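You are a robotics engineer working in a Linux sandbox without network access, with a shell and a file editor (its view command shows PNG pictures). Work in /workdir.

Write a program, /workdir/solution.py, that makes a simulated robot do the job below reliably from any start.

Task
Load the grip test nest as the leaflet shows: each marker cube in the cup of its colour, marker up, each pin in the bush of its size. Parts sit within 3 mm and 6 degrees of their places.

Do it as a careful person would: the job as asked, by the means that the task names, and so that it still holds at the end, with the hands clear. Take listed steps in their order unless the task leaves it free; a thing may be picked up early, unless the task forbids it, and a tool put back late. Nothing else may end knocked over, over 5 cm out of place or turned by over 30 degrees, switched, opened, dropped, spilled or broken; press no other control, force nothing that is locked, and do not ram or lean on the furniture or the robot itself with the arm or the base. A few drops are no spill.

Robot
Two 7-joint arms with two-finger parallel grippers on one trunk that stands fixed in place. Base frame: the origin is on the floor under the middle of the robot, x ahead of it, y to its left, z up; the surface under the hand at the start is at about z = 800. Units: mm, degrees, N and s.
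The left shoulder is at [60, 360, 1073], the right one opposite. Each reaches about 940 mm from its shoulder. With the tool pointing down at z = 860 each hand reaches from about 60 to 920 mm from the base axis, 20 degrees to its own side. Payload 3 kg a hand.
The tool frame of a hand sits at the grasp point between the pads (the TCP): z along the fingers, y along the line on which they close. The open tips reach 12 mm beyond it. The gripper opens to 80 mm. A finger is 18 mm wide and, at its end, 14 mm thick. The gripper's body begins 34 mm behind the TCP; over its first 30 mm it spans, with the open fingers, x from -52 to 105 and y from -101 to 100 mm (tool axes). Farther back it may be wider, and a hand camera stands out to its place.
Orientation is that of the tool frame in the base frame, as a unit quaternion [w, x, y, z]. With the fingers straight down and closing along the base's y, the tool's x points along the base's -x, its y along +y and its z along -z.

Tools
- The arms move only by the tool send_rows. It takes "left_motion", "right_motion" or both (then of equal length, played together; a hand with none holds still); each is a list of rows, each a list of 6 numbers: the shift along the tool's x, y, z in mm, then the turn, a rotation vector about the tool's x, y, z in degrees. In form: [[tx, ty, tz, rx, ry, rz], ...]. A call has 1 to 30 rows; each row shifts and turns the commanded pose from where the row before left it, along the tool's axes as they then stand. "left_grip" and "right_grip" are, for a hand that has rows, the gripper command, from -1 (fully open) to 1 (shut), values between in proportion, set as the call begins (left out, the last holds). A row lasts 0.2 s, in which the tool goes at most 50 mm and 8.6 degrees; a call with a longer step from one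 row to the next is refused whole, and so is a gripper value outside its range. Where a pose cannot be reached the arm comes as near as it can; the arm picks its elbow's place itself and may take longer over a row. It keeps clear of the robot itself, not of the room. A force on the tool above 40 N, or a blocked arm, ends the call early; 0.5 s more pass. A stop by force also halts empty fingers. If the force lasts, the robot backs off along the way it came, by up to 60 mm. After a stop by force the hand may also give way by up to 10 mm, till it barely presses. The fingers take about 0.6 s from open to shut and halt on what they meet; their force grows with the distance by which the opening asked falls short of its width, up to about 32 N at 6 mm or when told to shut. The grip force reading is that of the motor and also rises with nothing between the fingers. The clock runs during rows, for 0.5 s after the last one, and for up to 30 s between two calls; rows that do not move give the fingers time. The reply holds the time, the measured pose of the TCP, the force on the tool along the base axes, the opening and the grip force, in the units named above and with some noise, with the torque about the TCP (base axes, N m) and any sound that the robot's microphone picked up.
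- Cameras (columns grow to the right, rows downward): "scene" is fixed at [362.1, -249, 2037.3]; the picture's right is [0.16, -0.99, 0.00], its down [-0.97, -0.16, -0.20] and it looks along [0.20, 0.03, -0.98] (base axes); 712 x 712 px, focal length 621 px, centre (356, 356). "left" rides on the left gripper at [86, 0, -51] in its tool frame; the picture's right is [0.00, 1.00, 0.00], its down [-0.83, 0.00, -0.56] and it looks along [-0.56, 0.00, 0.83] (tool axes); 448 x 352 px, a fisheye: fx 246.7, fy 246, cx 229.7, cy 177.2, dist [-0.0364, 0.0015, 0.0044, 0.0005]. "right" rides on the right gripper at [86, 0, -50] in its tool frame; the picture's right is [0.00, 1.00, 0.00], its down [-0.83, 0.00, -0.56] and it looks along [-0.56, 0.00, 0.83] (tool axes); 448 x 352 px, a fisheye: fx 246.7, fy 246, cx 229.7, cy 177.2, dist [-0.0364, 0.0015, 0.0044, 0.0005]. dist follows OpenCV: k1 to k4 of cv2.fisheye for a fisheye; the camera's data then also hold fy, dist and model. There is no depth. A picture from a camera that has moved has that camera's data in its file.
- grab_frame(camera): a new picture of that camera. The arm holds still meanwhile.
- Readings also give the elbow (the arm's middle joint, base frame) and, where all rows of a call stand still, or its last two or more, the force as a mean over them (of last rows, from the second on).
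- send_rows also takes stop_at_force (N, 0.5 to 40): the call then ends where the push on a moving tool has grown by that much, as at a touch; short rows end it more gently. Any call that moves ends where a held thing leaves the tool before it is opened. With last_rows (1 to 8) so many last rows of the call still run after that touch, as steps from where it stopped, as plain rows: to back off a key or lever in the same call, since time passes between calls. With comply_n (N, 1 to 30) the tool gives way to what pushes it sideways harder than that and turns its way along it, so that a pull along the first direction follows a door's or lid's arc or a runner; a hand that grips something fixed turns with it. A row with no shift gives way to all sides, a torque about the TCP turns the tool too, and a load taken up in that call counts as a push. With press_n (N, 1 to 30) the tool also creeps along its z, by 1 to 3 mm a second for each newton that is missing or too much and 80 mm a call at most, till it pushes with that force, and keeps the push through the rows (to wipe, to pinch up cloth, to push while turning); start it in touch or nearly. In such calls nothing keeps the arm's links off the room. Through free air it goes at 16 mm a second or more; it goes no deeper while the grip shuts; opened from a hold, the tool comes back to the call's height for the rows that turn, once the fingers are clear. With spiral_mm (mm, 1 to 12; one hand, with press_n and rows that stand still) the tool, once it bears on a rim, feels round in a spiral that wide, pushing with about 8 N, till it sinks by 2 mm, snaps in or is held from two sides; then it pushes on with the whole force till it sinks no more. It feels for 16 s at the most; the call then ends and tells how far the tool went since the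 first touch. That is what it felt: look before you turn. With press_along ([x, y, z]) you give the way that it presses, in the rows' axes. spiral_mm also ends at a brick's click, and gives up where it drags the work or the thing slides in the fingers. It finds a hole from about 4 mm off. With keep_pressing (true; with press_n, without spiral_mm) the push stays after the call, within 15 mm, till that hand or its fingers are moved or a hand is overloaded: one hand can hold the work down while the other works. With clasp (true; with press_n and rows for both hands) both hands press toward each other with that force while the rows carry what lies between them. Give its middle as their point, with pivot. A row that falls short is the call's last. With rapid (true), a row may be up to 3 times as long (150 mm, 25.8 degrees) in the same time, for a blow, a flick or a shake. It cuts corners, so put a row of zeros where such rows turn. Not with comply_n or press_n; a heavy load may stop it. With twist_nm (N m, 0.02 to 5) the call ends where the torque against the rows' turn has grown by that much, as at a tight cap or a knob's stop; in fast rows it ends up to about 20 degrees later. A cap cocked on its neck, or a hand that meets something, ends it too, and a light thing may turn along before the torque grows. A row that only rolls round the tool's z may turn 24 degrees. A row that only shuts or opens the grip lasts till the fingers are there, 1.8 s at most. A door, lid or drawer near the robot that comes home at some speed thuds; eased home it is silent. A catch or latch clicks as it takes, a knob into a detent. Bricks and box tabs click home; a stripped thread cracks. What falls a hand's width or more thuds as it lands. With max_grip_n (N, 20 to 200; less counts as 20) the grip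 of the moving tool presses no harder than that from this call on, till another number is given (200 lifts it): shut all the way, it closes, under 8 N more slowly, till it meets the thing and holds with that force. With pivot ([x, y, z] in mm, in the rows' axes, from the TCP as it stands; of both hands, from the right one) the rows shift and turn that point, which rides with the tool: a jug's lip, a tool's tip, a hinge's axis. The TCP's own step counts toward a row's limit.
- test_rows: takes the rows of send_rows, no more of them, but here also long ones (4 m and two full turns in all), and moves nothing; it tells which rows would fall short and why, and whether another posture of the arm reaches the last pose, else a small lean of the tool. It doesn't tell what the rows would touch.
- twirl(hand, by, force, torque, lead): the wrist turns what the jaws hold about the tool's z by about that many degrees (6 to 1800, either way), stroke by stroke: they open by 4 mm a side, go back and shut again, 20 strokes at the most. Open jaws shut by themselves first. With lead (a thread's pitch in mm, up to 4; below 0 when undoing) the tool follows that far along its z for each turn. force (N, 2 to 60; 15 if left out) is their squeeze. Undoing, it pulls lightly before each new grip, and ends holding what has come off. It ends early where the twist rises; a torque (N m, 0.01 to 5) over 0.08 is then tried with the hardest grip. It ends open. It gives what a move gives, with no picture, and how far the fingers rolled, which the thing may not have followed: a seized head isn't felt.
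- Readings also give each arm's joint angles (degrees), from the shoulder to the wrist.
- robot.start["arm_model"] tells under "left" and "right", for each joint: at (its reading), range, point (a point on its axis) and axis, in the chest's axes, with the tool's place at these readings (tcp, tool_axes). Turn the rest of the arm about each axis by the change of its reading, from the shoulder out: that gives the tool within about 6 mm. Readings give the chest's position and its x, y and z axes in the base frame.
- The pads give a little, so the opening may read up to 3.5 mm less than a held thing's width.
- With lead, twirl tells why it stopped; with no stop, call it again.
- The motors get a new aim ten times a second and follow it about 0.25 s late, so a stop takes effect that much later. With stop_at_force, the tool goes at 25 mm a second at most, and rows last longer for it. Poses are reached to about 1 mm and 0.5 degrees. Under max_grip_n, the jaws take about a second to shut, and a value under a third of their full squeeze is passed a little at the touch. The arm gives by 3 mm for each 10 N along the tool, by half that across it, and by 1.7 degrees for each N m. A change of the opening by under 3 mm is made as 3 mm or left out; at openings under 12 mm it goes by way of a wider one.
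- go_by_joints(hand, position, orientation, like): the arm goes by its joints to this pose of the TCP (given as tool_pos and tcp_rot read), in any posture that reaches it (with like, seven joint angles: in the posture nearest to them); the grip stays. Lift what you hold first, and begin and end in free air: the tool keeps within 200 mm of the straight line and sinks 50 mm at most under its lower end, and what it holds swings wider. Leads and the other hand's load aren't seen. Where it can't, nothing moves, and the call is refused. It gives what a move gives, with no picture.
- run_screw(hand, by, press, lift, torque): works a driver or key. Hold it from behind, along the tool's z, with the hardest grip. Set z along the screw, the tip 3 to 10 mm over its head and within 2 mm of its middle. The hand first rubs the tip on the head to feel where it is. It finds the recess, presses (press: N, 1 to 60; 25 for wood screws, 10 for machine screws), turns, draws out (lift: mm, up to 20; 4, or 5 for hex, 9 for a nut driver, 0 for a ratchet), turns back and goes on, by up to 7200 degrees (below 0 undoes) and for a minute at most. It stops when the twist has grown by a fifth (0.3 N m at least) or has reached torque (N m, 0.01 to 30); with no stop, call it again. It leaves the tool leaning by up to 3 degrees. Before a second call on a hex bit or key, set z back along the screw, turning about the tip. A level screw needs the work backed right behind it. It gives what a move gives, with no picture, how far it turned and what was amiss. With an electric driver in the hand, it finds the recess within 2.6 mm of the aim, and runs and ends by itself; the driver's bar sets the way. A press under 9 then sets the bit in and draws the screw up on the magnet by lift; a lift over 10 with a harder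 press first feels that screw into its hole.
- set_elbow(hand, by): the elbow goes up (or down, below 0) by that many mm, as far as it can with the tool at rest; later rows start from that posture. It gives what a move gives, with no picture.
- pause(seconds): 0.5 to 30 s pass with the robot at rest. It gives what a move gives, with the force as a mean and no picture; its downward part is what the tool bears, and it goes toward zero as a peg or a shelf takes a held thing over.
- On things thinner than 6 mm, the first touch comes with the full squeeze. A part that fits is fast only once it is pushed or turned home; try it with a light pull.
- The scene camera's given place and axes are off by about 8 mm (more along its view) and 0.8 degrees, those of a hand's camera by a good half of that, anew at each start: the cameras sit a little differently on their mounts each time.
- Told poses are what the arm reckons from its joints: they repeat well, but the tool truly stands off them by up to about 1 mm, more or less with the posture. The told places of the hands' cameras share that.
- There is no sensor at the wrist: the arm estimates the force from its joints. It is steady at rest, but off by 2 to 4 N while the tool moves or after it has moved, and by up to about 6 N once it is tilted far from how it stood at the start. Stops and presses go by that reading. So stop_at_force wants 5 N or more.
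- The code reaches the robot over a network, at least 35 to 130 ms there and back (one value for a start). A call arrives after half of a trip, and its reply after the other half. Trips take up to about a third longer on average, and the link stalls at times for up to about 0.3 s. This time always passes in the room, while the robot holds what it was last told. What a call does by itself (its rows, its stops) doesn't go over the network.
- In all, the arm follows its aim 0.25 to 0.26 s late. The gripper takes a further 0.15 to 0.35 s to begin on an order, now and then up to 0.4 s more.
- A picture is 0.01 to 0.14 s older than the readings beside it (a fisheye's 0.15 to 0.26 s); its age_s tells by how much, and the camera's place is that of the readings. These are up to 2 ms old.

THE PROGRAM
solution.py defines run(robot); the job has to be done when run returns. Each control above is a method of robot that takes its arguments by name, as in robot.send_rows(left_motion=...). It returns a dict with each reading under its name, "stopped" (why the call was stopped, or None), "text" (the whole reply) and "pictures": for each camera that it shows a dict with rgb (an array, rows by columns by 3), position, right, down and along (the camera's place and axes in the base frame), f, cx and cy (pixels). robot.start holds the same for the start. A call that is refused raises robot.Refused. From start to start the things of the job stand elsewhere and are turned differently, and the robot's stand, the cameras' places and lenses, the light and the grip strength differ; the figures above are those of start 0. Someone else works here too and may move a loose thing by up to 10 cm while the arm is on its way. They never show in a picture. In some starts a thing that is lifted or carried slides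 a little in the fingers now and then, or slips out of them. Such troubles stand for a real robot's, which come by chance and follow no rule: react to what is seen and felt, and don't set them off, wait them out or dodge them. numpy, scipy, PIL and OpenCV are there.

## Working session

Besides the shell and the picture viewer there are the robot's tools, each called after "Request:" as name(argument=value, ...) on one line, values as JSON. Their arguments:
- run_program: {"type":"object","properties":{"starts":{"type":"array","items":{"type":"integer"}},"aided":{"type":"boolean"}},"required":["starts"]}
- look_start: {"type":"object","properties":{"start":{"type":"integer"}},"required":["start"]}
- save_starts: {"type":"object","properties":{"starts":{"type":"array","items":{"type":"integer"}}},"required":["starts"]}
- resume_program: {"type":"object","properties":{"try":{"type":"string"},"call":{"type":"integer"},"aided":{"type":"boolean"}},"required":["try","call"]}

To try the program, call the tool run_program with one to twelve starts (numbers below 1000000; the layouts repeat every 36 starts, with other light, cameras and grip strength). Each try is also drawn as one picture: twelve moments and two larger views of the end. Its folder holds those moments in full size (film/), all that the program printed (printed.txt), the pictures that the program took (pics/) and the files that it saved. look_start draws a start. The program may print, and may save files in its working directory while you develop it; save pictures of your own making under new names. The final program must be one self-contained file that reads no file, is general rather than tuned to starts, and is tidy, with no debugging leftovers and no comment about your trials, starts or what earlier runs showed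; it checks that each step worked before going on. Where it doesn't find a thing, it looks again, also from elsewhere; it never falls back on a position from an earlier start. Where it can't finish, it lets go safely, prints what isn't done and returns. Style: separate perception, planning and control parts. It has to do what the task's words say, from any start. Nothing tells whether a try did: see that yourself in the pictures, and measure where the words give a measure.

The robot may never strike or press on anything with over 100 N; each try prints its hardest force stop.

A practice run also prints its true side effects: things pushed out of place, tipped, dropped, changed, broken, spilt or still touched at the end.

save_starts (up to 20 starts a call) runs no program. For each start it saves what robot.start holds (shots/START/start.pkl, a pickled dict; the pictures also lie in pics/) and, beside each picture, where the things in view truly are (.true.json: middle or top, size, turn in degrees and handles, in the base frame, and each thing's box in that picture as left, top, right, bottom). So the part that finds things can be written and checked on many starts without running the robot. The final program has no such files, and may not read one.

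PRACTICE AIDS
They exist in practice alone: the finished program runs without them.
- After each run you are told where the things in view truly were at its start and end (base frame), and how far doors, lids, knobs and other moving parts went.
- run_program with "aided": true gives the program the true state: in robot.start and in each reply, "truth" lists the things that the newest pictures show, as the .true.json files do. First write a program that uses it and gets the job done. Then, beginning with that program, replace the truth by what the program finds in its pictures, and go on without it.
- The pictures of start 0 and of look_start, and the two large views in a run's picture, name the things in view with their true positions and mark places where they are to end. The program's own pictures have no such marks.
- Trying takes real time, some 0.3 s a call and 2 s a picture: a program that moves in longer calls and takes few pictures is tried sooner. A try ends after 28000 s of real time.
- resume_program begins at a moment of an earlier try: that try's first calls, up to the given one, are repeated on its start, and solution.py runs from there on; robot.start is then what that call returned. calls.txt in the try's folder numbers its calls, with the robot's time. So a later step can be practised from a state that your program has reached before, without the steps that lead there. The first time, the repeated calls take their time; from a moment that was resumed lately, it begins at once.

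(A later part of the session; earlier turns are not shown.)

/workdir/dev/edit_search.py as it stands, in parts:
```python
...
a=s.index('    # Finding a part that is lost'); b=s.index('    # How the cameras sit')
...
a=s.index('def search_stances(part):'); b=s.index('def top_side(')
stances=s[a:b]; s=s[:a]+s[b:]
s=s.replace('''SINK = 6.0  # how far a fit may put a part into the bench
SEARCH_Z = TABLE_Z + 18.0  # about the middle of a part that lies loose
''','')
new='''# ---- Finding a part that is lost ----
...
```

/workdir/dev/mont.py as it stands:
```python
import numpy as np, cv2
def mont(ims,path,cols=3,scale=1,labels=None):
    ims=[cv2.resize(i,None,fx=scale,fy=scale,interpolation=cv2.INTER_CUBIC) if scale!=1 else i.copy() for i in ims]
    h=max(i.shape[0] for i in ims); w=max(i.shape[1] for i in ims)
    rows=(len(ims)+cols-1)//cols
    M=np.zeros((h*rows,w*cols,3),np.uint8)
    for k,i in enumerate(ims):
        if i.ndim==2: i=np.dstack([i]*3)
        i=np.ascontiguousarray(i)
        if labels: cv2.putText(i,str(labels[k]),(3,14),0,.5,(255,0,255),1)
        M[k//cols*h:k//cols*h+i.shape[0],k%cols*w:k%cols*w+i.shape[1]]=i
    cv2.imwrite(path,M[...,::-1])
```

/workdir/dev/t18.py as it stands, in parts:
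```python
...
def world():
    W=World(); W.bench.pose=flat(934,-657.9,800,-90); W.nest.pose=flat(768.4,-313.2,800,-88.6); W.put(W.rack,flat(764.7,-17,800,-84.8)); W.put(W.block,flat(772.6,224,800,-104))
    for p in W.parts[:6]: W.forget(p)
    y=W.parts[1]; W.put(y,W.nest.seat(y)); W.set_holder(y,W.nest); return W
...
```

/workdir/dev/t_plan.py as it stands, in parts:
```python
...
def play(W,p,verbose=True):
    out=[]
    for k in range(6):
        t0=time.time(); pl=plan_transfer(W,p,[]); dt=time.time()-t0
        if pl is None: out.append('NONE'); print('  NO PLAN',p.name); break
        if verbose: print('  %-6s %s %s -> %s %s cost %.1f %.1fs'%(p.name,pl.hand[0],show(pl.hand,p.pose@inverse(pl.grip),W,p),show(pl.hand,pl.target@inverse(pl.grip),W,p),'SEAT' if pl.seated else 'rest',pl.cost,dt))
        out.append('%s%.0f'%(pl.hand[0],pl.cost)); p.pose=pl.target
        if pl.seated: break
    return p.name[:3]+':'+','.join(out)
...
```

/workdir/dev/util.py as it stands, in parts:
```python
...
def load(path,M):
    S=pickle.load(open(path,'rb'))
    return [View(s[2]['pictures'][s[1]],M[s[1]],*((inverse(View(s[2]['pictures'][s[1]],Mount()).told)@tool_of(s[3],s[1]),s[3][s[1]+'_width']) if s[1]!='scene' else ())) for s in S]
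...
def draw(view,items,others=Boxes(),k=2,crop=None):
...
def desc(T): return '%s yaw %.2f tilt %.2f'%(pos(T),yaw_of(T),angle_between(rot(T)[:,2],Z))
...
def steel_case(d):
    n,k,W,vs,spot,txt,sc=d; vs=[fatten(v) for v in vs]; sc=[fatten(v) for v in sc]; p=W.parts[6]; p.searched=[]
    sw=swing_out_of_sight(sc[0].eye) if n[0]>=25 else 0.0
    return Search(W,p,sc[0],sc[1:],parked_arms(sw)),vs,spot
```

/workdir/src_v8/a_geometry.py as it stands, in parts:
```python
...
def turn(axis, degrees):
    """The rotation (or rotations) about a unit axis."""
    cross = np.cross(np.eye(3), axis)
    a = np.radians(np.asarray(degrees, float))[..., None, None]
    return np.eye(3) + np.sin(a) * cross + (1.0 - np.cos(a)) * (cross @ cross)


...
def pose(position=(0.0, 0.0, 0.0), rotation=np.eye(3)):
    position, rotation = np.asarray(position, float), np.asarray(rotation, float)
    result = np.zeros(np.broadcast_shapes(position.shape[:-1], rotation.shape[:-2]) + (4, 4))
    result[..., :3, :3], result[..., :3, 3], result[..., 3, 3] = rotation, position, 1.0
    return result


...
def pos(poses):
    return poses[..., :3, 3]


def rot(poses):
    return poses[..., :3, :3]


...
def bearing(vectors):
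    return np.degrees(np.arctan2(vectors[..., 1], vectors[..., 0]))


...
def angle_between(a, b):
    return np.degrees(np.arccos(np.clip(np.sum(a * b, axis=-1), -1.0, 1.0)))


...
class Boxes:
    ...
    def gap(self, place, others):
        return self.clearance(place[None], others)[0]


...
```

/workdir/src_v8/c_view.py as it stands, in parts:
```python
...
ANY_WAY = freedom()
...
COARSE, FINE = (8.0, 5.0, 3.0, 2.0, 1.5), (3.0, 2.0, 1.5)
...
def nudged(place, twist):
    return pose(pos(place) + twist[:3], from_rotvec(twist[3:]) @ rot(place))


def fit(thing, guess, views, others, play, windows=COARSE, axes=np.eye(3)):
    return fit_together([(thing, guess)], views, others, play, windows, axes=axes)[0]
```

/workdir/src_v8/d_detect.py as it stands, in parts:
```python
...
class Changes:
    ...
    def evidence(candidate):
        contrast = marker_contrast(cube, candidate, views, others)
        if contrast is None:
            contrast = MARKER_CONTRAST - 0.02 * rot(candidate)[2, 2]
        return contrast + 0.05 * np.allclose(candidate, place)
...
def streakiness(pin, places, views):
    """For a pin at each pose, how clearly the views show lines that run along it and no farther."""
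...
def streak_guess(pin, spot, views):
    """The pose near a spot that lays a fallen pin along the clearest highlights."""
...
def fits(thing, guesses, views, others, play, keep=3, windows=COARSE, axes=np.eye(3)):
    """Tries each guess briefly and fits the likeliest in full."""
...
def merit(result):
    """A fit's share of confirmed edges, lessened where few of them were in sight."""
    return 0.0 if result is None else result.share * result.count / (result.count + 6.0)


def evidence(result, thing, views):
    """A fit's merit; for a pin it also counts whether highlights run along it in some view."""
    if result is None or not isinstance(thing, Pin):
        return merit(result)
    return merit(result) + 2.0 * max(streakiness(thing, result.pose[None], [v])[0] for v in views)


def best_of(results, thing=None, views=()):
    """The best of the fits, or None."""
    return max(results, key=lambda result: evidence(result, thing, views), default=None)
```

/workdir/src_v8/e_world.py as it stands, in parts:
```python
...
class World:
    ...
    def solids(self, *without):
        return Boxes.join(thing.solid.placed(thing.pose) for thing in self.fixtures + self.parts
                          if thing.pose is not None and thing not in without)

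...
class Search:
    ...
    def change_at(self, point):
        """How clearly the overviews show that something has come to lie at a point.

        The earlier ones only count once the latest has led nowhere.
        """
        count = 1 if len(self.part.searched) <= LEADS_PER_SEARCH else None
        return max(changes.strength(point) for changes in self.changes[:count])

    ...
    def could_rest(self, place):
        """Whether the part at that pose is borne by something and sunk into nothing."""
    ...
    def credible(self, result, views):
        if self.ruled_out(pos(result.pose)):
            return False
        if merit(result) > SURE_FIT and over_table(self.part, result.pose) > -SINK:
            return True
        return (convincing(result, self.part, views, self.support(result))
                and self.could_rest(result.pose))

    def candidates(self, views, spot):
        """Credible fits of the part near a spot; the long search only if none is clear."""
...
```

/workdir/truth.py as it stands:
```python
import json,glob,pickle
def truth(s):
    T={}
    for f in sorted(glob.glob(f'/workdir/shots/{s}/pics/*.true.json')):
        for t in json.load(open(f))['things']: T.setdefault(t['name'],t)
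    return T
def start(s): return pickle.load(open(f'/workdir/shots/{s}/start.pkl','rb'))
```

```bash
cd /workdir/dev; cat util.py; echo ------; cat steel_set2.py; echo ------; cat steel_run2.py; echo -----; cat hooks.py; echo ----; cat drops2.py steelonly.py
```

```text
import sys,pickle,os; sys.path.insert(0,os.environ.get('CORE_DIR','/workdir')); sys.path.insert(0,'/workdir/dev')
from core import *
from mont import mont
from truth import truth,start
np.set_printoptions(suppress=True,precision=2,linewidth=160)
def tool_of(r,h):
    q=r[h+'_tcp_rot']; return pose(r[h+'_tool_pos'],Rotation.from_quat([*q[1:],q[0]]).as_matrix())
def load(path,M):
    S=pickle.load(open(path,'rb'))
    return [View(s[2]['pictures'][s[1]],M[s[1]],*((inverse(View(s[2]['pictures'][s[1]],Mount()).told)@tool_of(s[3],s[1]),s[3][s[1]+'_width']) if s[1]!='scene' else ())) for s in S]
def mounts(): return {k:Mount() for k in ('left','right','scene')}
def draw(view,items,others=Boxes(),k=2,crop=None):
    im=cv2.resize(view.rgb,None,fx=k,fy=k,interpolation=cv2.INTER_CUBIC); allp=[]
    for t,p in items:
        rest=Boxes.join(u.solid.placed(q) for u,q in items if u is not t)
        g=visible_edges(t,p,view,others+rest); m=match_edges(view,g,1.5)
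        for q in view.project(g.points): cv2.circle(im,tuple(((q+.5)*k-.5).round().astype(int).tolist()),1,(255,0,255),-1); allp.append(q)
        for q in m.pixels: cv2.circle(im,tuple(((q+.5)*k-.5).round().astype(int).tolist()),1,(0,255,255),-1)
    if crop and allp:
        c=(np.mean(allp,0)*k).astype(int); x=int(np.clip(c[0]-crop//2,0,im.shape[1]-crop)); y=int(np.clip(c[1]-crop//2,0,im.shape[0]-crop)); im=im[y:y+crop,x:x+crop]
    return im
def desc(T): return '%s yaw %.2f tilt %.2f'%(pos(T),yaw_of(T),angle_between(rot(T)[:,2],Z))
def wire(im,view,boxes,k,col=(0,255,0)):
    for F,h in zip(boxes.frames,boxes.halves):
        for ax in range(3):
            i,j=[a for a in range(3) if a!=ax]
            for si in (1,-1):
                for sj in (1,-1):
                    P=np.zeros((30,3)); P[:,ax]=np.linspace(-h[ax],h[ax],30); P[:,i]=si*h[i]; P[:,j]=sj*h[j]
                    q=view.project(transform(F,P)); ok=view.within(q,0)
                    q=((q+.5)*k-.5).round().astype(int)
                    for a in range(29):
                        if ok[a] and ok[a+1]: cv2.line(im,tuple(q[a].tolist()),tuple(q[a+1].tolist()),col,1)
    return im
def big(view,k): return cv2.resize(view.rgb,None,fx=k,fy=k,interpolation=cv2.INTER_CUBIC)
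import glob,re
def run_dir(n): return '/workdir/runs/%03d_start%d'%n if isinstance(n,tuple) else glob.glob('/workdir/runs/%03d_*'%n)[0]
def load_rec(n):
    d=run_dir(n); S,C=pickle.load(open(d+'/rec.pkl','rb')); M=mounts(); cam=None
    for l in open(d+'/log.txt'):
        m=re.match(r'#\d+ pic (\w+)',l)
        if m: cam=m.group(1)
        m=re.match(r'\s+calib (\w+) \[(.*)\]',l)
        if m: M['scene' if m.group(1)=='scene' else cam].offset=nudged(np.eye(4),np.array(m.group(2).split(),float))
    tfc={h:inverse(View(S['pictures'][h],Mount()).told)@tool_of(S,h) for h in HANDS}; V={}; last=S
    for i,(name,k,r) in enumerate(C,1):
        if name=='grab_frame':
            c=k['camera']; V[i]=View(r['pictures'][c],M[c],*((tfc[c],last[c+'_width']) if c!='scene' else ())); V[i].cam=c
        elif isinstance(r,dict) and 'clock' in r: last=r
    return V,M

def calls(n): return pickle.load(open(run_dir(n)+'/rec.pkl','rb'))[1]
def loglines(n): return open(run_dir(n)+'/log.txt').read().split('\n')
def nums(s): return np.array(re.findall(r'-?\d+\.?\d*',s),float)
def fatten(v):
    if v.image is None:
        image = cv2.GaussianBlur(v.rgb.astype(np.float32), (0, 0), 0.6)
        pixels = image[::4, ::4].reshape(-1, 3)
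        low, high = np.percentile(pixels.sum(1), (55, 85))
        grey = np.median(pixels[(pixels.sum(1) >= low) & (pixels.sum(1) <= high)], axis=0)
        v.image = image / np.maximum(grey, 1.0)
    return v
def steel_case(d):
    n,k,W,vs,spot,txt,sc=d; vs=[fatten(v) for v in vs]; sc=[fatten(v) for v in sc]; p=W.parts[6]; p.searched=[]
    sw=swing_out_of_sight(sc[0].eye) if n[0]>=25 else 0.0
    return Search(W,p,sc[0],sc[1:],parked_arms(sw)),vs,spot
------
"""collects the searches for the steel pin from recorded runs, with their overviews"""
from util import *
import copy
out=[]
def slim(v):
    v=copy.copy(v); v.image=None; v.__dict__.pop('chroma',None); return v
for n,nmax in (((8,30),9),((9,101),9),((9,106),9),((11,2),3),((11,9),9),((11,13),9),((13,13),9),((13,2),9),((13,21),9),((16,0),9),((16,10),9),((17,7),9),((22,17),9),((23,12),9),((23,25),6),((26,3),9),((26,18),14),((28,18),9),((28,19),9),((28,11),9),((28,6),14)):
    V,M=load_rec(n)
    L=loglines(n); W=World(); P={p.name:p for p in W.parts}; T={t.name:t for t in W.fixtures+W.parts}; pics=[]; scenes=[]; nf=nh=0; before=None; first=None; moved=False
    for l in L:
        m=re.match(r'#(\d+) pic (\w+)',l)
        if m:
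            pics.append(int(m.group(1)))
            if m.group(2)=='scene': scenes.append(pics[-1])
        if 'calib scene' in l: first=scenes[-1]
        if l.startswith('PLAN steel') and before is None: before=scenes[-1]
        m=re.match(r'\s+sight (.+?) \d \[(.*?)\] y(\S+) t(\S+)',l)
        if m and T[m.group(1)] in W.fixtures and (V[pics[-1]].cam!='scene' or T[m.group(1)].pose is None or (m.group(1)=='bench' and n[0]<24) or pics[-1]<30):
            q=flat(*nums(m.group(2))[:2],800,float(m.group(3))); t=T[m.group(1)]
            if t.pose is None or apart(q,t.pose)[0]<50: W.put(t,q)
        m=re.match(r'\s+CHECK (\w+) \[',l)
        if m: P[m.group(1)].pose=W.nest.seat(P[m.group(1)]); W.set_holder(P[m.group(1)],W.nest)
        m=re.match(r'PLACE (\w+)',l)
        if m: W.forget(P[m.group(1)])
        m=re.match(r'\s+DISCOVER steel \[(.*?)\] (\d) (.*)',l)
        if m:
            p=P['steel']; W.forget(p); hit=m.group(3).startswith('True')
            if (hit and nh<nmax) or (not hit and nf<2):
                nf+=not hit; nh+=hit
                vs=[V[k] for k in pics[-int(m.group(2)):]]
                out.append((n,pics[-1],copy.deepcopy(W),[slim(v) for v in vs],nums(m.group(1)),re.sub(r'\s+',' ',m.group(3)),[slim(V[k]) for k in (scenes[-1],before or first,first)]))
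    print(n,len(out),flush=True); del V
pickle.dump(out,open('/tmp/steel2.pkl','wb'))
------
from util import *
D=pickle.load(open('/tmp/steel2.pkl','rb')); part=int(sys.argv[1]); R={}
only=[int(a) for a in sys.argv[3:]]
def ax(T): a=rot(T)[:,2]; return '%s head %3.0f slope %2.0f'%(pos(T).round(),bearing(a)%180,90-angle_between(a*np.sign(a[2]+1e-9),Z))
for i,d in enumerate(D):
    if i%2!=part or (only and i not in only): continue
    S,vs,spot=steel_case(d); p=S.part; c=S.candidates(vs,spot); R[i]=c; b=max(c,key=lambda r:evidence(r,p,vs)+S.support(r),default=None)
    print(i,d[0],d[5][:30].ljust(30),'=>',b and '%s m%.2f ev%.2f'%(ax(b.pose),merit(b),evidence(b,p,vs)),b and [round(float(c.strength(pos(b.pose))),1) for c in S.changes],flush=True)
    for v in vs+d[6]: v.image=None
pickle.dump(R,open('/tmp/steel_%s%d.pkl'%(sys.argv[2],part),'wb'))
-----


# ---------------- development hooks ----------------
import pickle as _pk, time as _time, traceback as _tb, sys as _sys
np.set_printoptions(suppress=True, precision=2, linewidth=170)
_LOG = []
def _log(*a):
    s = ' '.join(str(x) for x in a); _LOG.append(s)
    if _ECHO: print(s)
_ECHO = False
def _d(T): return '%s y%.1f t%.1f' % (pos(T), yaw_of(T), angle_between(rot(T)[:, 2], Z))
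class _Rec:
    def __init__(s, robot): s._r = robot; s.start = robot.start; s.Refused = robot.Refused; s.calls = []; s.pics = 0
    def __getattr__(s, name):
        def call(**k):
            try: r = getattr(s._r, name)(**k)
            except s.Refused as e:
                s.calls.append((name, k, str(e))); _log('REFUSED', name, e); raise
            s.calls.append((name, k, r)); n = len(s.calls)
            if name == 'grab_frame': _log('#%d' % n, 'pic', k['camera'])
            elif name == 'test_rows':
                if 'short' in r['text']: _log('#%d' % n, 'test', r['text'][:400])
            else:
                h = 'left' if 'left_motion' in k or k.get('hand') == 'left' else 'right'; q = r[h + '_tcp_rot']
                _log('#%d' % n, '%.0fs' % r['clock'], h[0], len(k.get(h + '_motion', [])), r[h + '_tool_pos'], tool_angles(Rotation.from_quat([*q[1:], q[0]]).as_matrix()).round(1), 'w', r[h + '_width'], 'F', r[h + '_ft_force'], 'q', np.round(r[h + '_joint angles']).astype(int), [a for a in k if 'motion' not in a] or '', (r['stopped'] or '')[:60], r['text'][-300:] if 'spiral_mm' in k else '')
            return r
        return call
def _wrap(owner, name, after):
    f = owner[name] if isinstance(owner, dict) else getattr(owner, name)
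    def g(*a, **k):
        before = getattr(a[1], 'pose', None) if len(a) > 1 else None
        t = _time.process_time(); r = f(*a, **k); after(r, _time.process_time() - t, before, *a, **k); return r
    if isinstance(owner, dict): owner[name] = g
    else: setattr(owner, name, g)
def _sight(r, t, before, w, thing, views, play=None):
    _log('   sight', thing.name, len(views), 'none' if r is None else '%s m%.2f n%.0f' % (_d(r.pose), merit(r), r.count), '' if r is None or before is None else 'd %s' % twist_between(before, r.pose), '%.1fs' % t)
_wrap(World, 'sighting', _sight)
_wrap(World, 'calibrate_hand', lambda r, t, b, w, things, views: _log('   calib', r, twist_between(np.eye(4), views[0].mount.offset)))
_wrap(World, 'calibrate_scene', lambda r, t, b, w, view, known: _log('   calib scene', twist_between(np.eye(4), view.mount.offset)))
def _held(r, t, b, part, grip, view, others):
    f = fit(part, view.tool @ r, [view], others, SLID * 0.0001, (1.5,), rot(view.tool))
    _log('   held', part.name, pos(r), 'd', twist_between(grip, r), 'm%.2f n%.0f' % (merit(f), f.count), '%.1fs' % t)
_wrap(globals(), 'see_held', _held)
_wrap(globals(), 'plan_transfer', lambda r, t, b, w, part, *a, **k: _log('PLAN', part.name, 'none' if r is None else '%s cost %.1f open %.0f' % (r.hand, r.cost, r.opening), '%.1fs' % t))
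_wrap(World, 'confirm', lambda r, t, b, w, part, views: _log('   CHECK', part.name, 'lost' if part.pose is None else np.array(part.misfit(part.pose, w.nest.seat(part)))))
_wrap(Search, 'leads', lambda r, t, b, *a: _log('   LEADS', [x[:2].round().tolist() for x in r[:8]]))
_wrap(globals(), 'plan_place', lambda r, t, b, w, part, hand, grips, *a: len(grips) == 1 and _log('PLACE', part.name, 'none' if r is None else 'seat=%s cost %.1f %s' % (r.seated, r.cost, _d(r.target))))
_wrap(Search, 'discover', lambda r, t, b, s, views, spot: (lambda w, part: _log('   DISCOVER', part.name, spot, len(views), r, _d(part.pose) + ' m%.2f' % merit(fit(part, part.pose, views, w.solids(part), ON_LEVEL * .001, (1.5,))) if r else '', part.holder and part.holder.name, '%.1fs' % t))(s.world, s.part))
_wrap(globals(), 'with_marker', lambda r, t, b, cube, place, views, others: _log('   marker', cube.name, 'same' if np.allclose(r, place) else 'CHANGED', marker_contrast(cube, place, views, others), marker_contrast(cube, r, views, others)))
_init = Setback.__init__
def _sb(s, *a): _init(s, *a); _log('SETBACK', *a)
Setback.__init__ = _sb
_run = run
def run(robot):
    rec = _Rec(robot)
    try: _run(rec)
    except Exception: _log(_tb.format_exc()); print(_tb.format_exc()[-1500:])
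    finally:
        if not _ECHO:
            open('log.txt', 'w').write('\n'.join(_LOG) + '\n'); _pk.dump((rec.start, rec.calls), open('rec.pkl', 'wb'))
----

# ---- drops at awkward places (practice only) ----
_travel = Arm.travel
_state = {}
def _spot(rng, w, part, hand):
    u = rng.uniform
    kinds = ['nest'] * 3 + ['nestside'] * 2 + ['rack', 'rackside'] if hand == 'right' else ['rack', 'rackside', 'block', 'console']
    k = kinds[rng.integers(len(kinds))]
    if k == 'nest': p = transform(w.nest.pose, [*[(0, 55), (-30, 72), (30, 72), (-70, -25), (70, -25), (0, -90)][rng.integers(6)], 0])
    if k == 'nestside': p = transform(w.nest.pose, [rng.choice([-125, 125]), u(-100, 130), 0])
    if k == 'rack': p = transform(w.rack.pose, [u(-90, 90), u(-60, 60), 0])
    if k == 'rackside': p = transform(w.rack.pose, [u(-100, 100), rng.choice([-100, 100]), 0])
    if k == 'block': p = transform(w.block.pose, [u(-60, 60), rng.choice([-50, 50]), 0])
    if k == 'console': p = transform(w.bench.pose, [u(-820, -600), -55, 0])
    return k, p
def _faulty(self, goal, world, opening=None, onward=()):
    if 'rng' not in _state: _state['rng'] = np.random.default_rng(int(self.robot.start['pictures']['scene']['rgb'][::7, ::7].sum()) + _SEED)
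    rng = _state['rng']; part = self.part
    if part and _state.get(part.name, 0) < 1 and part.holder is None and rng.random() < _P.get(part.name, 0.25):
        k, p = _spot(rng, world, part, self.hand)
        aim = pose(p * (1, 1, 0) + 870 * Z - rot(self.tool) @ pos(self.grip), rot(self.tool))
        try: _travel(self, aim, world)
        except (Slip, Blocked): raise
        except Setback: return _travel(self, goal, world, opening, onward)
        _state[part.name] = _state.get(part.name, 0) + 1
        self.part = None; w = part.width(self.grip)
        self.send([[0, 0, 0, 0, 3, 0], [0, 0, 0, 0, -3, 0]] * 2, opening=w + 8); _log('INJECT drop', part.name, k, pos(self.tool))
        self.part = part
        return self.send(STILL * 6, opening=0.0)
    if part and part.name not in _state and rng.random() < 0.5 and part.name in MARKERS: _state[part.name] = 1
    return _travel(self, goal, world, opening, onward)
Arm.travel = _faulty
_SEED = 6
_P = {'copper': 0.7, 'steel': 0.7, 'brass': 0.7, 'blue': 0.0, 'green': 0.4, 'orange': 0.5}
_call = _Rec.__getattr__
def _capped(s, name):
    if len(s.calls) > 750: raise RuntimeError('too long')
    return _call(s, name)
_Rec.__getattr__ = _capped

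_SEED = 21
_P = {'copper': 0.0, 'steel': 1.0, 'brass': 0.4, 'blue': 0.0, 'green': 0.0, 'orange': 0.0, 'red': 0.0, 'yellow': 0.0}
_wrap(Search, 'close_leads', lambda r, t, b, *a: _log('   LEADS close', [x[:2].round().tolist() for x in r[:4]]))
```

```bash
cd /workdir/dev; ls -la /tmp/*.pkl; grep -n "DISCOVER\|LEADS\|SETBACK\|INJECT" ../runs/029_start15/log.txt | cut -c1-220 | head -50; cat l4.py
```

```text
-rw-r--r-- 1 agent agent  76736892 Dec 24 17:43 /tmp/d18.pkl
-rw-r--r-- 1 agent agent 116496391 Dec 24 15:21 /tmp/f.pkl
-rw-r--r-- 1 agent agent  16570870 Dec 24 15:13 /tmp/h3.pkl
-rw-r--r-- 1 agent agent  18938063 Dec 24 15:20 /tmp/h5.pkl
-rw-r--r-- 1 agent agent     12673 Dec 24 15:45 /tmp/o110.pkl
-rw-r--r-- 1 agent agent     13104 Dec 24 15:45 /tmp/o111.pkl
-rw-r--r-- 1 agent agent    282190 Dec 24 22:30 /tmp/p1.pkl
-rw-r--r-- 1 agent agent    253969 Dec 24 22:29 /tmp/p2.pkl
-rw-r--r-- 1 agent agent 279667929 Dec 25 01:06 /tmp/steel2.pkl
-rw-r--r-- 1 agent agent     14827 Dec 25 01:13 /tmp/steel_a0.pkl
-rw-r--r-- 1 agent agent      9512 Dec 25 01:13 /tmp/steel_a1.pkl
-rw-r--r-- 1 agent agent     13395 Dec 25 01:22 /tmp/steel_b0.pkl
-rw-r--r-- 1 agent agent      7058 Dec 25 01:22 /tmp/steel_b1.pkl
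-rw-r--r-- 1 agent agent        68 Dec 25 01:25 /tmp/steel_c0.pkl
-rw-r--r-- 1 agent agent       423 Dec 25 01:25 /tmp/steel_c1.pkl
-rw-r--r-- 1 agent agent     12097 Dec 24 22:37 /tmp/steel_r0.pkl
-rw-r--r-- 1 agent agent      8423 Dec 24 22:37 /tmp/steel_r1.pkl
-rw-r--r-- 1 agent agent   7102085 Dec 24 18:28 /tmp/y.pkl
258:SETBACK it slipped out of the fingers
267:   LEADS [[622.0, 48.0], [815.0, 318.0], [773.0, 134.0], [795.0, 271.0], [720.0, -166.0], [560.0, 82.0], [545.0, 121.0], [511.0, 114.0]]
277:   DISCOVER copper [622.08  47.83 818.  ] 3 True [626.68  62.07 810.44] y-160.8 t89.9 m0.92 None 1.6s
333:SETBACK it did not come to rest at the height of its place
347:SETBACK it did not come to rest at the height of its place
404:INJECT drop steel rack [481.5  28.7 907.7]
406:SETBACK it slipped out of the fingers
416:   LEADS [[507.0, 71.0], [482.0, 29.0], [497.0, 118.0], [557.0, 86.0], [545.0, 121.0], [518.0, -65.0], [837.0, 345.0], [545.0, -219.0]]
426:   DISCOVER steel [507.01  70.7  818.  ] 3 True [504.12  58.23 833.02] y-161.4 t50.9 m0.60 None 10.8s
437:SETBACK it slipped out of the fingers
445:   LEADS [[500.0, 68.0], [497.0, 117.0], [558.0, 84.0], [545.0, 121.0], [837.0, 345.0], [738.0, -220.0], [545.0, -219.0], [269.0, 331.0]]
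455:   DISCOVER steel [500.3   67.75 818.  ] 3 True [499.56  51.96 837.54] y-125.2 t49.6 m0.54 None 11.2s
474:   LEADS [[497.0, 117.0], [557.0, 86.0], [545.0, 121.0], [836.0, 345.0], [500.0, 52.0], [500.0, 68.0], [738.0, -220.0], [545.0, -219.0]]
484:   DISCOVER steel [497.12 117.1  818.  ] 3 False  None 10.8s
492:   DISCOVER steel [556.68  85.56 818.  ] 3 False  None 10.6s
500:   DISCOVER steel [545.25 121.24 818.  ] 3 False  None 10.7s
508:   DISCOVER steel [836.49 345.15 818.  ] 3 False  None 11.2s
516:   DISCOVER steel [499.56  51.96 818.  ] 3 True [503.65  49.58 835.81] y-138.2 t45.6 m0.55 None 11.0s
535:   LEADS [[738.0, -220.0], [545.0, -220.0], [651.0, -190.0], [723.0, -140.0], [816.0, 305.0], [296.0, 307.0], [557.0, 84.0], [497.0, 117.0]]
543:   DISCOVER steel [ 738.12 -219.92  818.  ] 3 False  None 11.2s
551:   DISCOVER steel [ 545.11 -219.6   818.  ] 3 False  None 10.6s
559:   DISCOVER steel [ 650.76 -189.76  818.  ] 3 False  None 11.3s
567:   DISCOVER steel [ 722.72 -140.09  818.  ] 3 False  None 11.3s
577:   DISCOVER steel [816.42 305.11 818.  ] 3 False  None 11.2s
584:   DISCOVER steel [296.48 306.88 818.  ] 3 False  None 8.8s
592:   DISCOVER steel [556.73  83.95 818.  ] 3 False  None 7.6s
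600:   DISCOVER steel [497.24 117.18 818.  ] 3 False  None 9.8s
605:   LEADS close [[600.0, -263.0], [643.0, -254.0], [693.0, -167.0]]
613:   DISCOVER steel [ 599.87 -263.04  818.  ] 3 True [ 598.5  -251.35  905.92] y-145.5 t51.1 m0.53 None 7.8s
630:   LEADS [[586.0, -338.0], [706.0, -284.0], [599.0, -251.0], [715.0, -532.0], [699.0, -561.0], [740.0, -222.0], [608.0, -551.0], [638.0, -549.0]]
638:   DISCOVER steel [ 586.05 -337.75  818.  ] 3 False  None 8.0s
646:   DISCOVER steel [ 705.8  -283.79  818.  ] 3 False  None 8.1s
654:   DISCOVER steel [ 598.5  -251.35  818.  ] 3 False  None 8.3s
661:   DISCOVER steel [ 715.05 -531.62  818.  ] 3 False  None 11.0s
668:   DISCOVER steel [ 699.28 -560.66  818.  ] 3 False  None 12.4s
676:   DISCOVER steel [ 739.87 -222.01  818.  ] 3 False  None 12.6s
683:   DISCOVER steel [ 608.37 -551.24  818.  ] 3 False  None 12.2s
690:   DISCOVER steel [ 638.23 -549.    818.  ] 3 False  None 11.7s
693:   LEADS close [[724.0, -196.0], [515.0, 107.0], [511.0, -299.0]]
701:   DISCOVER steel [ 723.71 -195.75  818.  ] 3 False  None 12.2s
710:   DISCOVER steel [515.21 107.25 818.  ] 3 False  None 12.1s
720:   DISCOVER steel [ 510.71 -299.25  818.  ] 3 False  None 11.4s
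723:   LEADS close [[517.0, -202.0], [559.0, -204.0], [704.0, -198.0]]
731:   DISCOVER steel [ 516.69 -202.13  818.  ] 3 True [ 518.55 -201.51  827.83] y-66.7 t53.3 m0.50 None 10.5s
741:SETBACK the fingers did not close on it squarely
749:   LEADS [[518.0, -204.0], [545.0, -219.0], [553.0, -551.0], [651.0, -190.0], [586.0, -338.0], [646.0, -611.0], [694.0, -607.0], [723.0, -594.0]]
757:   DISCOVER steel [ 517.57 -204.22  818.  ] 3 False  None 9.9s
765:   DISCOVER steel [ 545.27 -219.34  818.  ] 3 False  None 11.0s
772:   DISCOVER steel [ 553.28 -550.7   818.  ] 3 False  None 10.0s
780:   DISCOVER steel [ 650.69 -189.73  818.  ] 3 False  None 10.8s
from util import *
from PIL import Image
D=pickle.load(open('/tmp/steel2.pkl','rb')); R={**pickle.load(open('/tmp/steel_b0.pkl','rb')),**pickle.load(open('/tmp/steel_b1.pkl','rb'))}
def ax(T): a=rot(T)[:,2]; return '%s head %3.0f slope %2.0f'%(pos(T).round(),bearing(a)%180,90-angle_between(a*np.sign(a[2]+1e-9),Z))
def laid(p,T):
    a=unit(rot(T)[:,2]*(1,1,0)); return pose([*pos(T)[:2],800+p.radius],turn_onto(rot(T)[:,2],a)@rot(T))
ims=[]
for i in (14,16,17,18,24,20,59,4,62,64):
    S,vs,spot=steel_case(D[i]); p=S.part; o=S.world.solids(p); print('case',i)
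    for r in sorted(R[i],key=lambda r:-evidence(r,p,vs))[:3]:
        q=fit(p,laid(p,r.pose),vs,o,ON_LEVEL)
        print('   ',ax(r.pose),'m%.2f ev%.2f'%(merit(r),evidence(r,p,vs)),'| laid',ax(q.pose),'m%.2f ev%.2f'%(merit(q),evidence(q,p,vs)),S.could_rest(q.pose))
    if i==17:
        b=best_of(R[i],p,vs); q=fit(p,pose((703,329.4,806.5),turn(Z,5)@turn(X,90)),vs,o,ON_LEVEL); print('true',ax(q.pose),merit(q),evidence(q,p,vs))
        for T in (b.pose,q.pose): ims.append(np.hstack([draw(v,[(p,T)],o,4,400) for v in vs]))
Image.fromarray(np.vstack(ims)).save('/workdir/v/a.png')
```

```bash
cd /workdir/dev; export OMP_NUM_THREADS=1 OPENBLAS_NUM_THREADS=1
sed -e 's/^for n,nmax in .*/for n,nmax in (((29,15),9),((29,6),9),((29,20),9)):/' -e 's#/tmp/steel2.pkl#/tmp/steel3.pkl#' steel_set2.py > steel_set3.py; timeout 300 python steel_set3.py
cat > l5.py <<'E'
from util import *
from PIL import Image
D=pickle.load(open('/tmp/steel3.pkl','rb'))
for i,d in enumerate(D): print(i,d[0],d[1],d[4],d[5])
def ax(T): a=rot(T)[:,2]; a=a*np.sign(a[2]+1e-9); return '%s head %3.0f slope %2.0f'%(pos(T).round(1),bearing(a),90-angle_between(a,Z))
S,vs,spot=steel_case(D[0]); p=S.part; o=S.world.solids(p)
print('rack',desc(S.world.rack.pose))
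g=streak_guess(p,spot,vs); print('streak',ax(g),streakiness(p,g[None],vs))
c=S.candidates(vs,spot)
for r in sorted(c,key=lambda r:-evidence(r,p,vs)): print(ax(r.pose),'m%.2f ev%.2f'%(merit(r),evidence(r,p,vs)))
G=[pose((505,62,824),turn(Z,h)@turn(Y,90-s)) for h in range(0,360,10) for s in (10,20,30)]
R=[fit(p,g,vs,o,ANY_WAY) for g in G]
R=sorted(R,key=lambda r:-evidence(r,p,vs))[:6]
for r in R: print('near truth',ax(r.pose),'m%.2f ev%.2f'%(merit(r),evidence(r,p,vs)),streakiness(p,r.pose[None],vs),S.could_rest(r.pose),p.solid.gap(r.pose,o))
ims=[np.hstack([draw(v,[(p,T)],o,4,400) for v in vs]) for T in (best_of(c,p,vs).pose,R[0].pose)]
Image.fromarray(np.vstack(ims)).save('/workdir/v/a.png')
E
timeout 300 python l5.py
```

```text
(29, 15) 7
(29, 6) 9
(29, 20) 10
0 (29, 15) 297 [507.01  70.7  818.  ] True [504.12 58.23 833.02] y-161.4 t50.9 m0.60 None 10.8s
1 (29, 15) 323 [500.3   67.75 818.  ] True [499.56 51.96 837.54] y-125.2 t49.6 m0.54 None 11.2s
2 (29, 15) 346 [497.12 117.1  818.  ] False None 10.8s
3 (29, 15) 355 [556.68  85.56 818.  ] False None 10.6s
4 (29, 15) 382 [499.56  51.96 818.  ] True [503.65 49.58 835.81] y-138.2 t45.6 m0.55 None 11.0s
5 (29, 15) 483 [ 599.87 -263.04  818.  ] True [ 598.5 -251.35 905.92] y-145.5 t51.1 m0.53 None 7.8s
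6 (29, 15) 610 [ 516.69 -202.13  818.  ] True [ 518.55 -201.51 827.83] y-66.7 t53.3 m0.50 None 10.5s
7 (29, 6) 244 [805.99 303.88 818.  ] True [792.36 266.51 834.93] y-92.2 t0.1 m0.62 pin block 9.8s
8 (29, 6) 268 [678.43  97.39 818.  ] True [678.76 101.83 822.22] y43.7 t73.7 m0.62 None 11.4s
9 (29, 20) 200 [ 626.12 -113.17  818.  ] True [ 621.95 -113.48 827.91] y-12.6 t90.0 m0.84 None 1.7s
rack [529.4   57.76 800.  ] yaw -79.60 tilt 0.00
streak [505.   50.1 842.1] head 135 slope 43 [0.06]
[504.1  58.2 833. ] head 113 slope 39 m0.61 ev0.70
[509.1  67.  826.2] head 103 slope 28 m0.58 ev0.60
[503.7  51.1 836. ] head 132 slope 44 m0.50 ev0.60
[508.9  77.7 828.8] head  97 slope 22 m0.50 ev0.46
near truth [511.1  63.8 821.5] head -98 slope  5 m0.55 ev0.62 [-0.01] False -8.95448992502151
near truth [511.2  63.3 821.8] head -116 slope 30 m0.57 ev0.56 [-0.03] False -15.20948470923841
near truth [507.7  54.3 811.6] head -141 slope 49 m0.54 ev0.56 [-0.02] False -23.264970568256995
near truth [503.5  60.8 825. ] head  81 slope 14 m0.51 ev0.54 [-0.01] True -0.2529960732864822
near truth [512.1  54.3 804.3] head -123 slope 37 m0.55 ev0.53 [-0.02] False -26.54363744677655
near truth [510.2  58.7 822.6] head -107 slope 18 m0.49 ev0.51 [-0.04] False -11.138970453145063
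```

View /workdir/v/a.png

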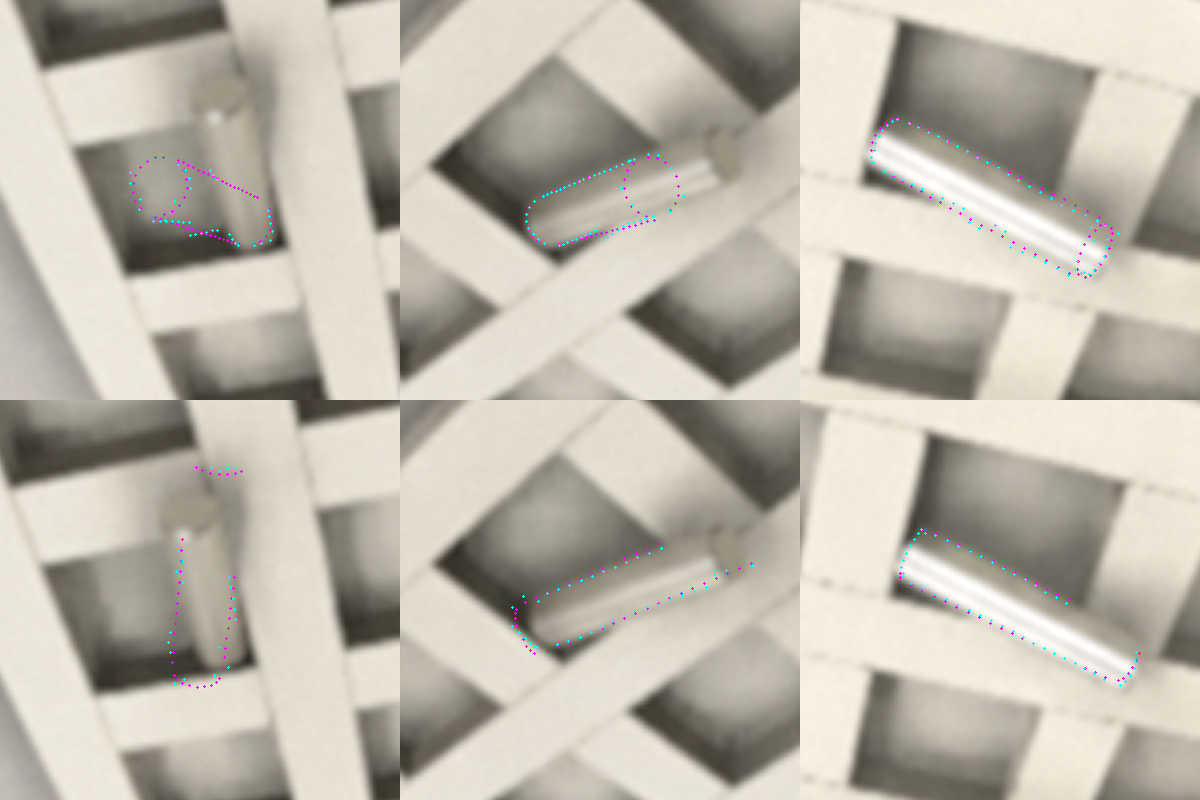

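```bash
cd /workdir/dev; export OMP_NUM_THREADS=1 OPENBLAS_NUM_THREADS=1
cat > l6.py <<'E'
from util import *
from PIL import Image
D=pickle.load(open('/tmp/steel3.pkl','rb'))
def ax(T): a=rot(T)[:,2]; a=a*np.sign(a[2]+1e-9); return '%s head %3.0f slope %2.0f'%(pos(T).round(1),bearing(a),90-angle_between(a,Z))
S,vs,spot=steel_case(D[0]); p=S.part; o=S.world.solids(p)
G=[pose((505+dx,62+dy,824+dz),turn(Z,h)@turn(Y,90-s)) for h in range(70,96,5) for s in (15,20,25) for dx in (-2,0,2) for dy in (-2,2) for dz in (-1,1)]
R=[fit(p,g,vs,o,ANY_WAY,FINE) for g in G]
R=sorted(R,key=lambda r:-evidence(r,p,vs))[:6]
for r in R: print('near truth',ax(r.pose),'m%.2f ev%.2f'%(merit(r),evidence(r,p,vs)),[streakiness(p,r.pose[None],[v]).round(3) for v in vs],S.could_rest(r.pose),p.solid.gap(r.pose,o))
T=pose((505,62,824),turn(Z,82)@turn(Y,70))
ims=[np.hstack([draw(v,[(p,T)],o,4,400) for v in vs]) for T in (T,R[0].pose)]
Image.fromarray(np.vstack(ims)).save('/workdir/v/a.png')
E
timeout 300 python l6.py
```

```text
near truth [510.2  62.9 823.8] head  96 slope 20 m0.79 ev0.89 [array([-0.02], dtype=float32), array([-0.02], dtype=float32), array([0.05], dtype=float32)] True -0.04009976330830867
near truth [510.2  62.9 823.9] head  97 slope 20 m0.79 ev0.89 [array([-0.02], dtype=float32), array([-0.02], dtype=float32), array([0.05], dtype=float32)] True -0.05494675073723343
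near truth [509.9  61.7 823.8] head  95 slope 18 m0.69 ev0.78 [array([-0.01], dtype=float32), array([-0.03], dtype=float32), array([0.05], dtype=float32)] True -1.1231867414935763
near truth [509.8  61.6 824. ] head  95 slope 18 m0.66 ev0.75 [array([-0.01], dtype=float32), array([-0.03], dtype=float32), array([0.05], dtype=float32)] True -1.211360828602217
near truth [509.2  60.8 825.2] head  93 slope 16 m0.56 ev0.65 [array([0.], dtype=float32), array([-0.01], dtype=float32), array([0.05], dtype=float32)] True -1.7766594622979428
near truth [508.3  62.9 826.4] head  95 slope 16 m0.56 ev0.65 [array([0.], dtype=float32), array([-0.02], dtype=float32), array([0.04], dtype=float32)] True 0.6480012311892434
```

View /workdir/v/a.png

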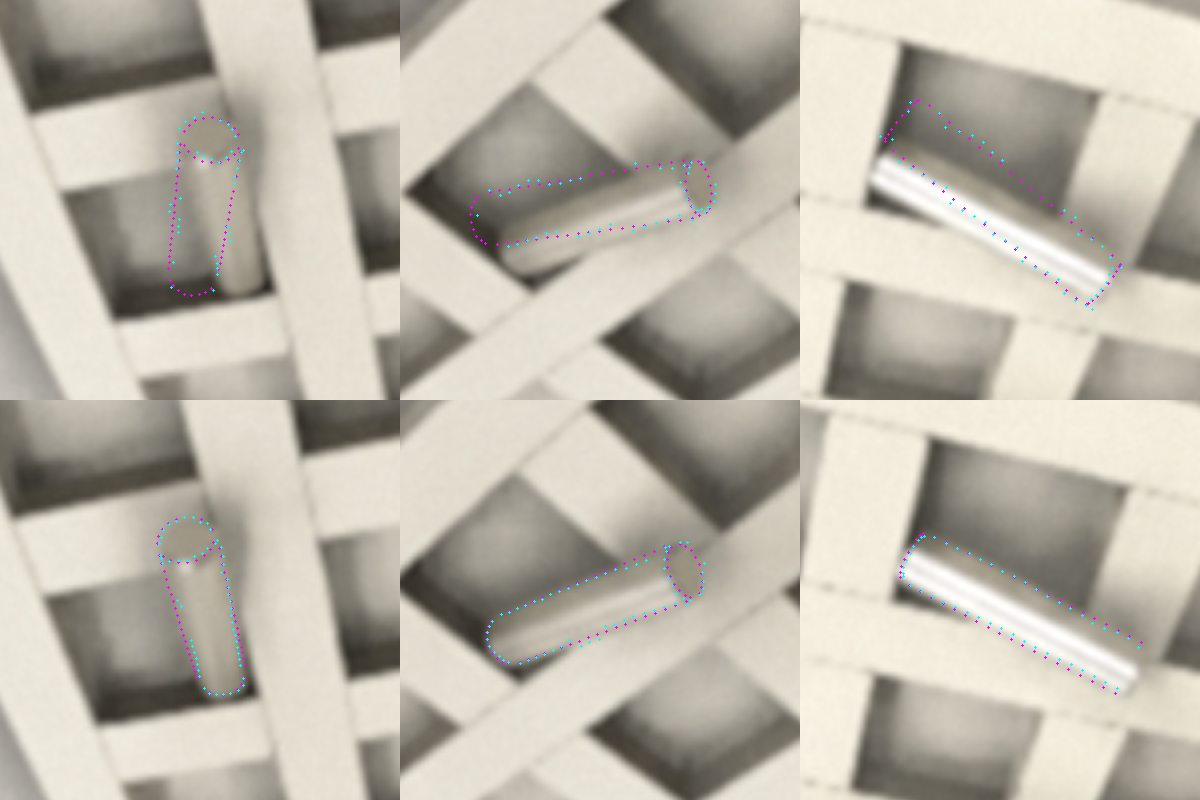

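```bash
cd /workdir/dev; export OMP_NUM_THREADS=1 OPENBLAS_NUM_THREADS=1
cat > l7.py <<'E'
from util import *
import time
part=int(sys.argv[1])
def ax(T): a=rot(T)[:,2]; a=a*np.sign(a[2]+1e-9); return '%s h%4.0f s%2.0f'%(pos(T).round(),bearing(a),90-angle_between(a,Z))
def shaken(S,found,views,others):
    rng=np.random.default_rng(0); p=S.part
    for scale in (4.0,3.0,2.0):
        found=sorted(found,key=lambda r:-evidence(r,p,views))[:4]
        guesses=[nudged(r.pose,rng.normal(0,scale,6)*(1,1,1,2.5,2.5,2.5)) for r in found for _ in range(16)]
        found+= [r for r in fits(p,guesses,views,others,ANY_WAY,8,COARSE[1:]) if S.credible(r,views)]
    return found
for f,keep in (('/tmp/steel3.pkl',None),('/tmp/steel2.pkl','b')):
    D=pickle.load(open(f,'rb')); R={**pickle.load(open('/tmp/steel_b0.pkl','rb')),**pickle.load(open('/tmp/steel_b1.pkl','rb'))} if keep else {}
    for i,d in enumerate(D):
        if i%2!=part or (keep and not R[i]): continue
        S,vs,spot=steel_case(d); p=S.part; c=R[i] if keep else S.candidates(vs,spot); o=S.world.solids(p)
        if c:
            t=time.time(); b=best_of(c,p,vs); q=best_of(shaken(S,c,vs,o),p,vs)
            print(f[-5],i,ax(b.pose),'m%.2f ev%.2f'%(merit(b),evidence(b,p,vs)),'=>',ax(q.pose),'m%.2f ev%.2f'%(merit(q),evidence(q,p,vs)),'%.1f %.1fs'%(S.change_at(pos(q.pose)),time.time()-t),flush=True)
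        for v in vs+d[6]: v.image=None
    del D
E
(timeout 550 python l7.py 0 > /tmp/o0 & timeout 550 python l7.py 1 > /tmp/o1; wait); sort -k1,1nr -k2,2n /tmp/o0 /tmp/o1
```

```text
3 0 [504.  58. 833.] h 113 s39 m0.61 ev0.70 => [511.  63. 823.] h  97 s21 m0.78 ev0.88 14.7 5.3s
3 1 [500.  52. 837.] h 141 s41 m0.55 ev0.69 => [507.  61. 823.] h 108 s20 m0.75 ev0.88 15.2 4.4s
3 4 [503.  50. 836.] h 137 s44 m0.56 ev0.67 => [503.  50. 836.] h 137 s44 m0.56 ev0.67 15.7 5.8s
3 7 [793. 266. 836.] h 141 s87 m0.67 ev0.66 => [793. 266. 836.] h 137 s87 m0.68 ev0.67 4.0 3.4s
3 8 [679. 102. 822.] h -48 s19 m0.61 ev0.80 => [679. 102. 824.] h -51 s10 m0.61 ev0.81 20.9 3.5s
3 9 [ 622. -114.  828.] h  77 s 0 m0.81 ev1.04 => [ 622. -113.  828.] h-103 s 0 m0.81 ev1.04 10.0 4.0s
2 0 [ 719. -529.  829.] h 106 s88 m0.69 ev0.68 => [ 719. -529.  829.] h 167 s90 m0.92 ev0.91 3.8 3.3s
2 1 [840. 244. 837.] h-172 s85 m0.68 ev0.67 => [840. 244. 836.] h-158 s86 m0.72 ev0.72 4.5 3.5s
2 2 [670. 163. 837.] h 113 s88 m0.76 ev0.74 => [670. 163. 837.] h 117 s88 m0.76 ev0.74 6.4 3.0s
2 3 [671. 164. 836.] h-127 s88 m0.79 ev0.75 => [671. 164. 836.] h-128 s88 m0.81 ev0.77 6.5 3.3s
2 4 [587.  33. 825.] h  42 s13 m0.75 ev0.96 => [593.  38. 818.] h  42 s17 m0.88 ev1.10 38.2 3.9s
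2 6 [813. 268. 839.] h 101 s13 m0.70 ev0.70 => [813. 268. 839.] h 101 s13 m0.70 ev0.70 6.4 1.6s
2 9 [ 620. -161.  838.] h-100 s90 m0.78 ev0.77 => [ 620. -161.  838.] h-117 s90 m0.79 ev0.78 21.3 3.5s
2 10 [501. -68. 806.] h -73 s 2 m0.77 ev1.04 => [501. -68. 806.] h 109 s 2 m0.80 ev1.07 31.4 4.2s
2 12 [660. 196. 807.] h-135 s 2 m0.79 ev0.93 => [660. 196. 806.] h  47 s 0 m0.82 ev0.97 33.1 4.2s
2 13 [717. 195. 809.] h  34 s 3 m0.70 ev0.88 => [717. 195. 809.] h  34 s 3 m0.71 ev0.89 28.5 4.5s
2 14 [704. 330. 806.] h  96 s 1 m0.66 ev0.82 => [704. 330. 806.] h  96 s 1 m0.66 ev0.82 19.7 3.8s
2 16 [700. 327. 813.] h -90 s 8 m0.61 ev0.79 => [700. 327. 813.] h -90 s 8 m0.61 ev0.79 19.8 3.6s
2 17 [699. 328. 815.] h -91 s13 m0.50 ev0.65 => [696. 327. 813.] h -91 s14 m0.67 ev0.74 18.9 3.9s
2 18 [699. 327. 812.] h -91 s 8 m0.59 ev0.72 => [702. 329. 805.] h  92 s 3 m0.64 ev0.77 19.3 3.6s
2 20 [708.  50. 824.] h 108 s16 m0.68 ev0.81 => [711.  51. 820.] h 116 s18 m0.76 ev0.92 17.6 4.2s
2 21 [561. -65. 830.] h-130 s90 m0.93 ev0.87 => [561. -65. 830.] h-131 s90 m0.94 ev0.88 15.9 3.8s
2 22 [738.  97. 805.] h 113 s 3 m0.66 ev0.92 => [738.  97. 805.] h 113 s 3 m0.66 ev0.92 24.5 4.4s
2 23 [337. -36. 829.] h -23 s90 m0.88 ev0.85 => [337. -36. 829.] h -29 s90 m0.89 ev0.85 21.0 3.7s
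2 24 [795. -49. 804.] h  36 s 2 m0.56 ev0.77 => [795. -49. 804.] h  36 s 2 m0.56 ev0.77 16.5 4.1s
2 25 [633.  12. 828.] h 164 s 1 m0.79 ev0.97 => [633.  12. 828.] h 164 s 0 m0.81 ev0.98 28.4 4.1s
2 26 [779.  79. 835.] h -14 s87 m0.73 ev0.71 => [779.  79. 835.] h -33 s87 m0.75 ev0.73 3.2 3.3s
2 27 [ 646. -307.  814.] h  66 s 0 m0.70 ev1.00 => [ 646. -307.  814.] h-114 s 0 m0.70 ev1.01 20.9 4.4s
2 38 [ 605. -517.  808.] h  43 s 1 m0.80 ev0.96 => [ 605. -517.  808.] h  43 s 1 m0.82 ev0.98 16.3 3.7s
2 59 [ 660. -434.  816.] h-177 s 9 m0.54 ev0.71 => [ 659. -437.  816.] h-175 s 3 m0.66 ev0.94 6.5 3.2s
2 60 [ 659. -434.  817.] h-178 s 6 m0.57 ev0.75 => [ 659. -437.  816.] h-175 s 3 m0.74 ev1.02 6.6 2.7s
2 62 [529.  76. 805.] h  62 s 1 m0.58 ev0.70 => [525.  78. 804.] h  64 s 5 m0.71 ev0.80 9.4 3.2s
2 63 [653. -47. 838.] h  63 s90 m0.80 ev0.77 => [653. -47. 838.] h  53 s90 m0.81 ev0.77 14.4 3.5s
2 64 [871. 141. 806.] h  83 s 2 m0.61 ev0.75 => [868. 142. 803.] h  83 s 2 m0.70 ev0.79 11.4 3.3s
2 66 [887.  78. 853.] h -93 s 5 m0.60 ev0.65 => [889.  81. 849.] h -97 s13 m0.61 ev0.74 3.3 2.9s
2 67 [871. 142. 807.] h  84 s 2 m0.57 ev0.71 => [866. 140. 805.] h  84 s 3 m0.67 ev0.77 11.6 3.7s
2 72 [872. 143. 805.] h  84 s 4 m0.59 ev0.71 => [871. 141. 806.] h  82 s 0 m0.66 ev0.79 12.7 3.4s
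2 73 [872. 141. 806.] h  82 s 1 m0.59 ev0.73 => [872. 141. 806.] h  82 s 1 m0.60 ev0.74 13.1 3.6s
```

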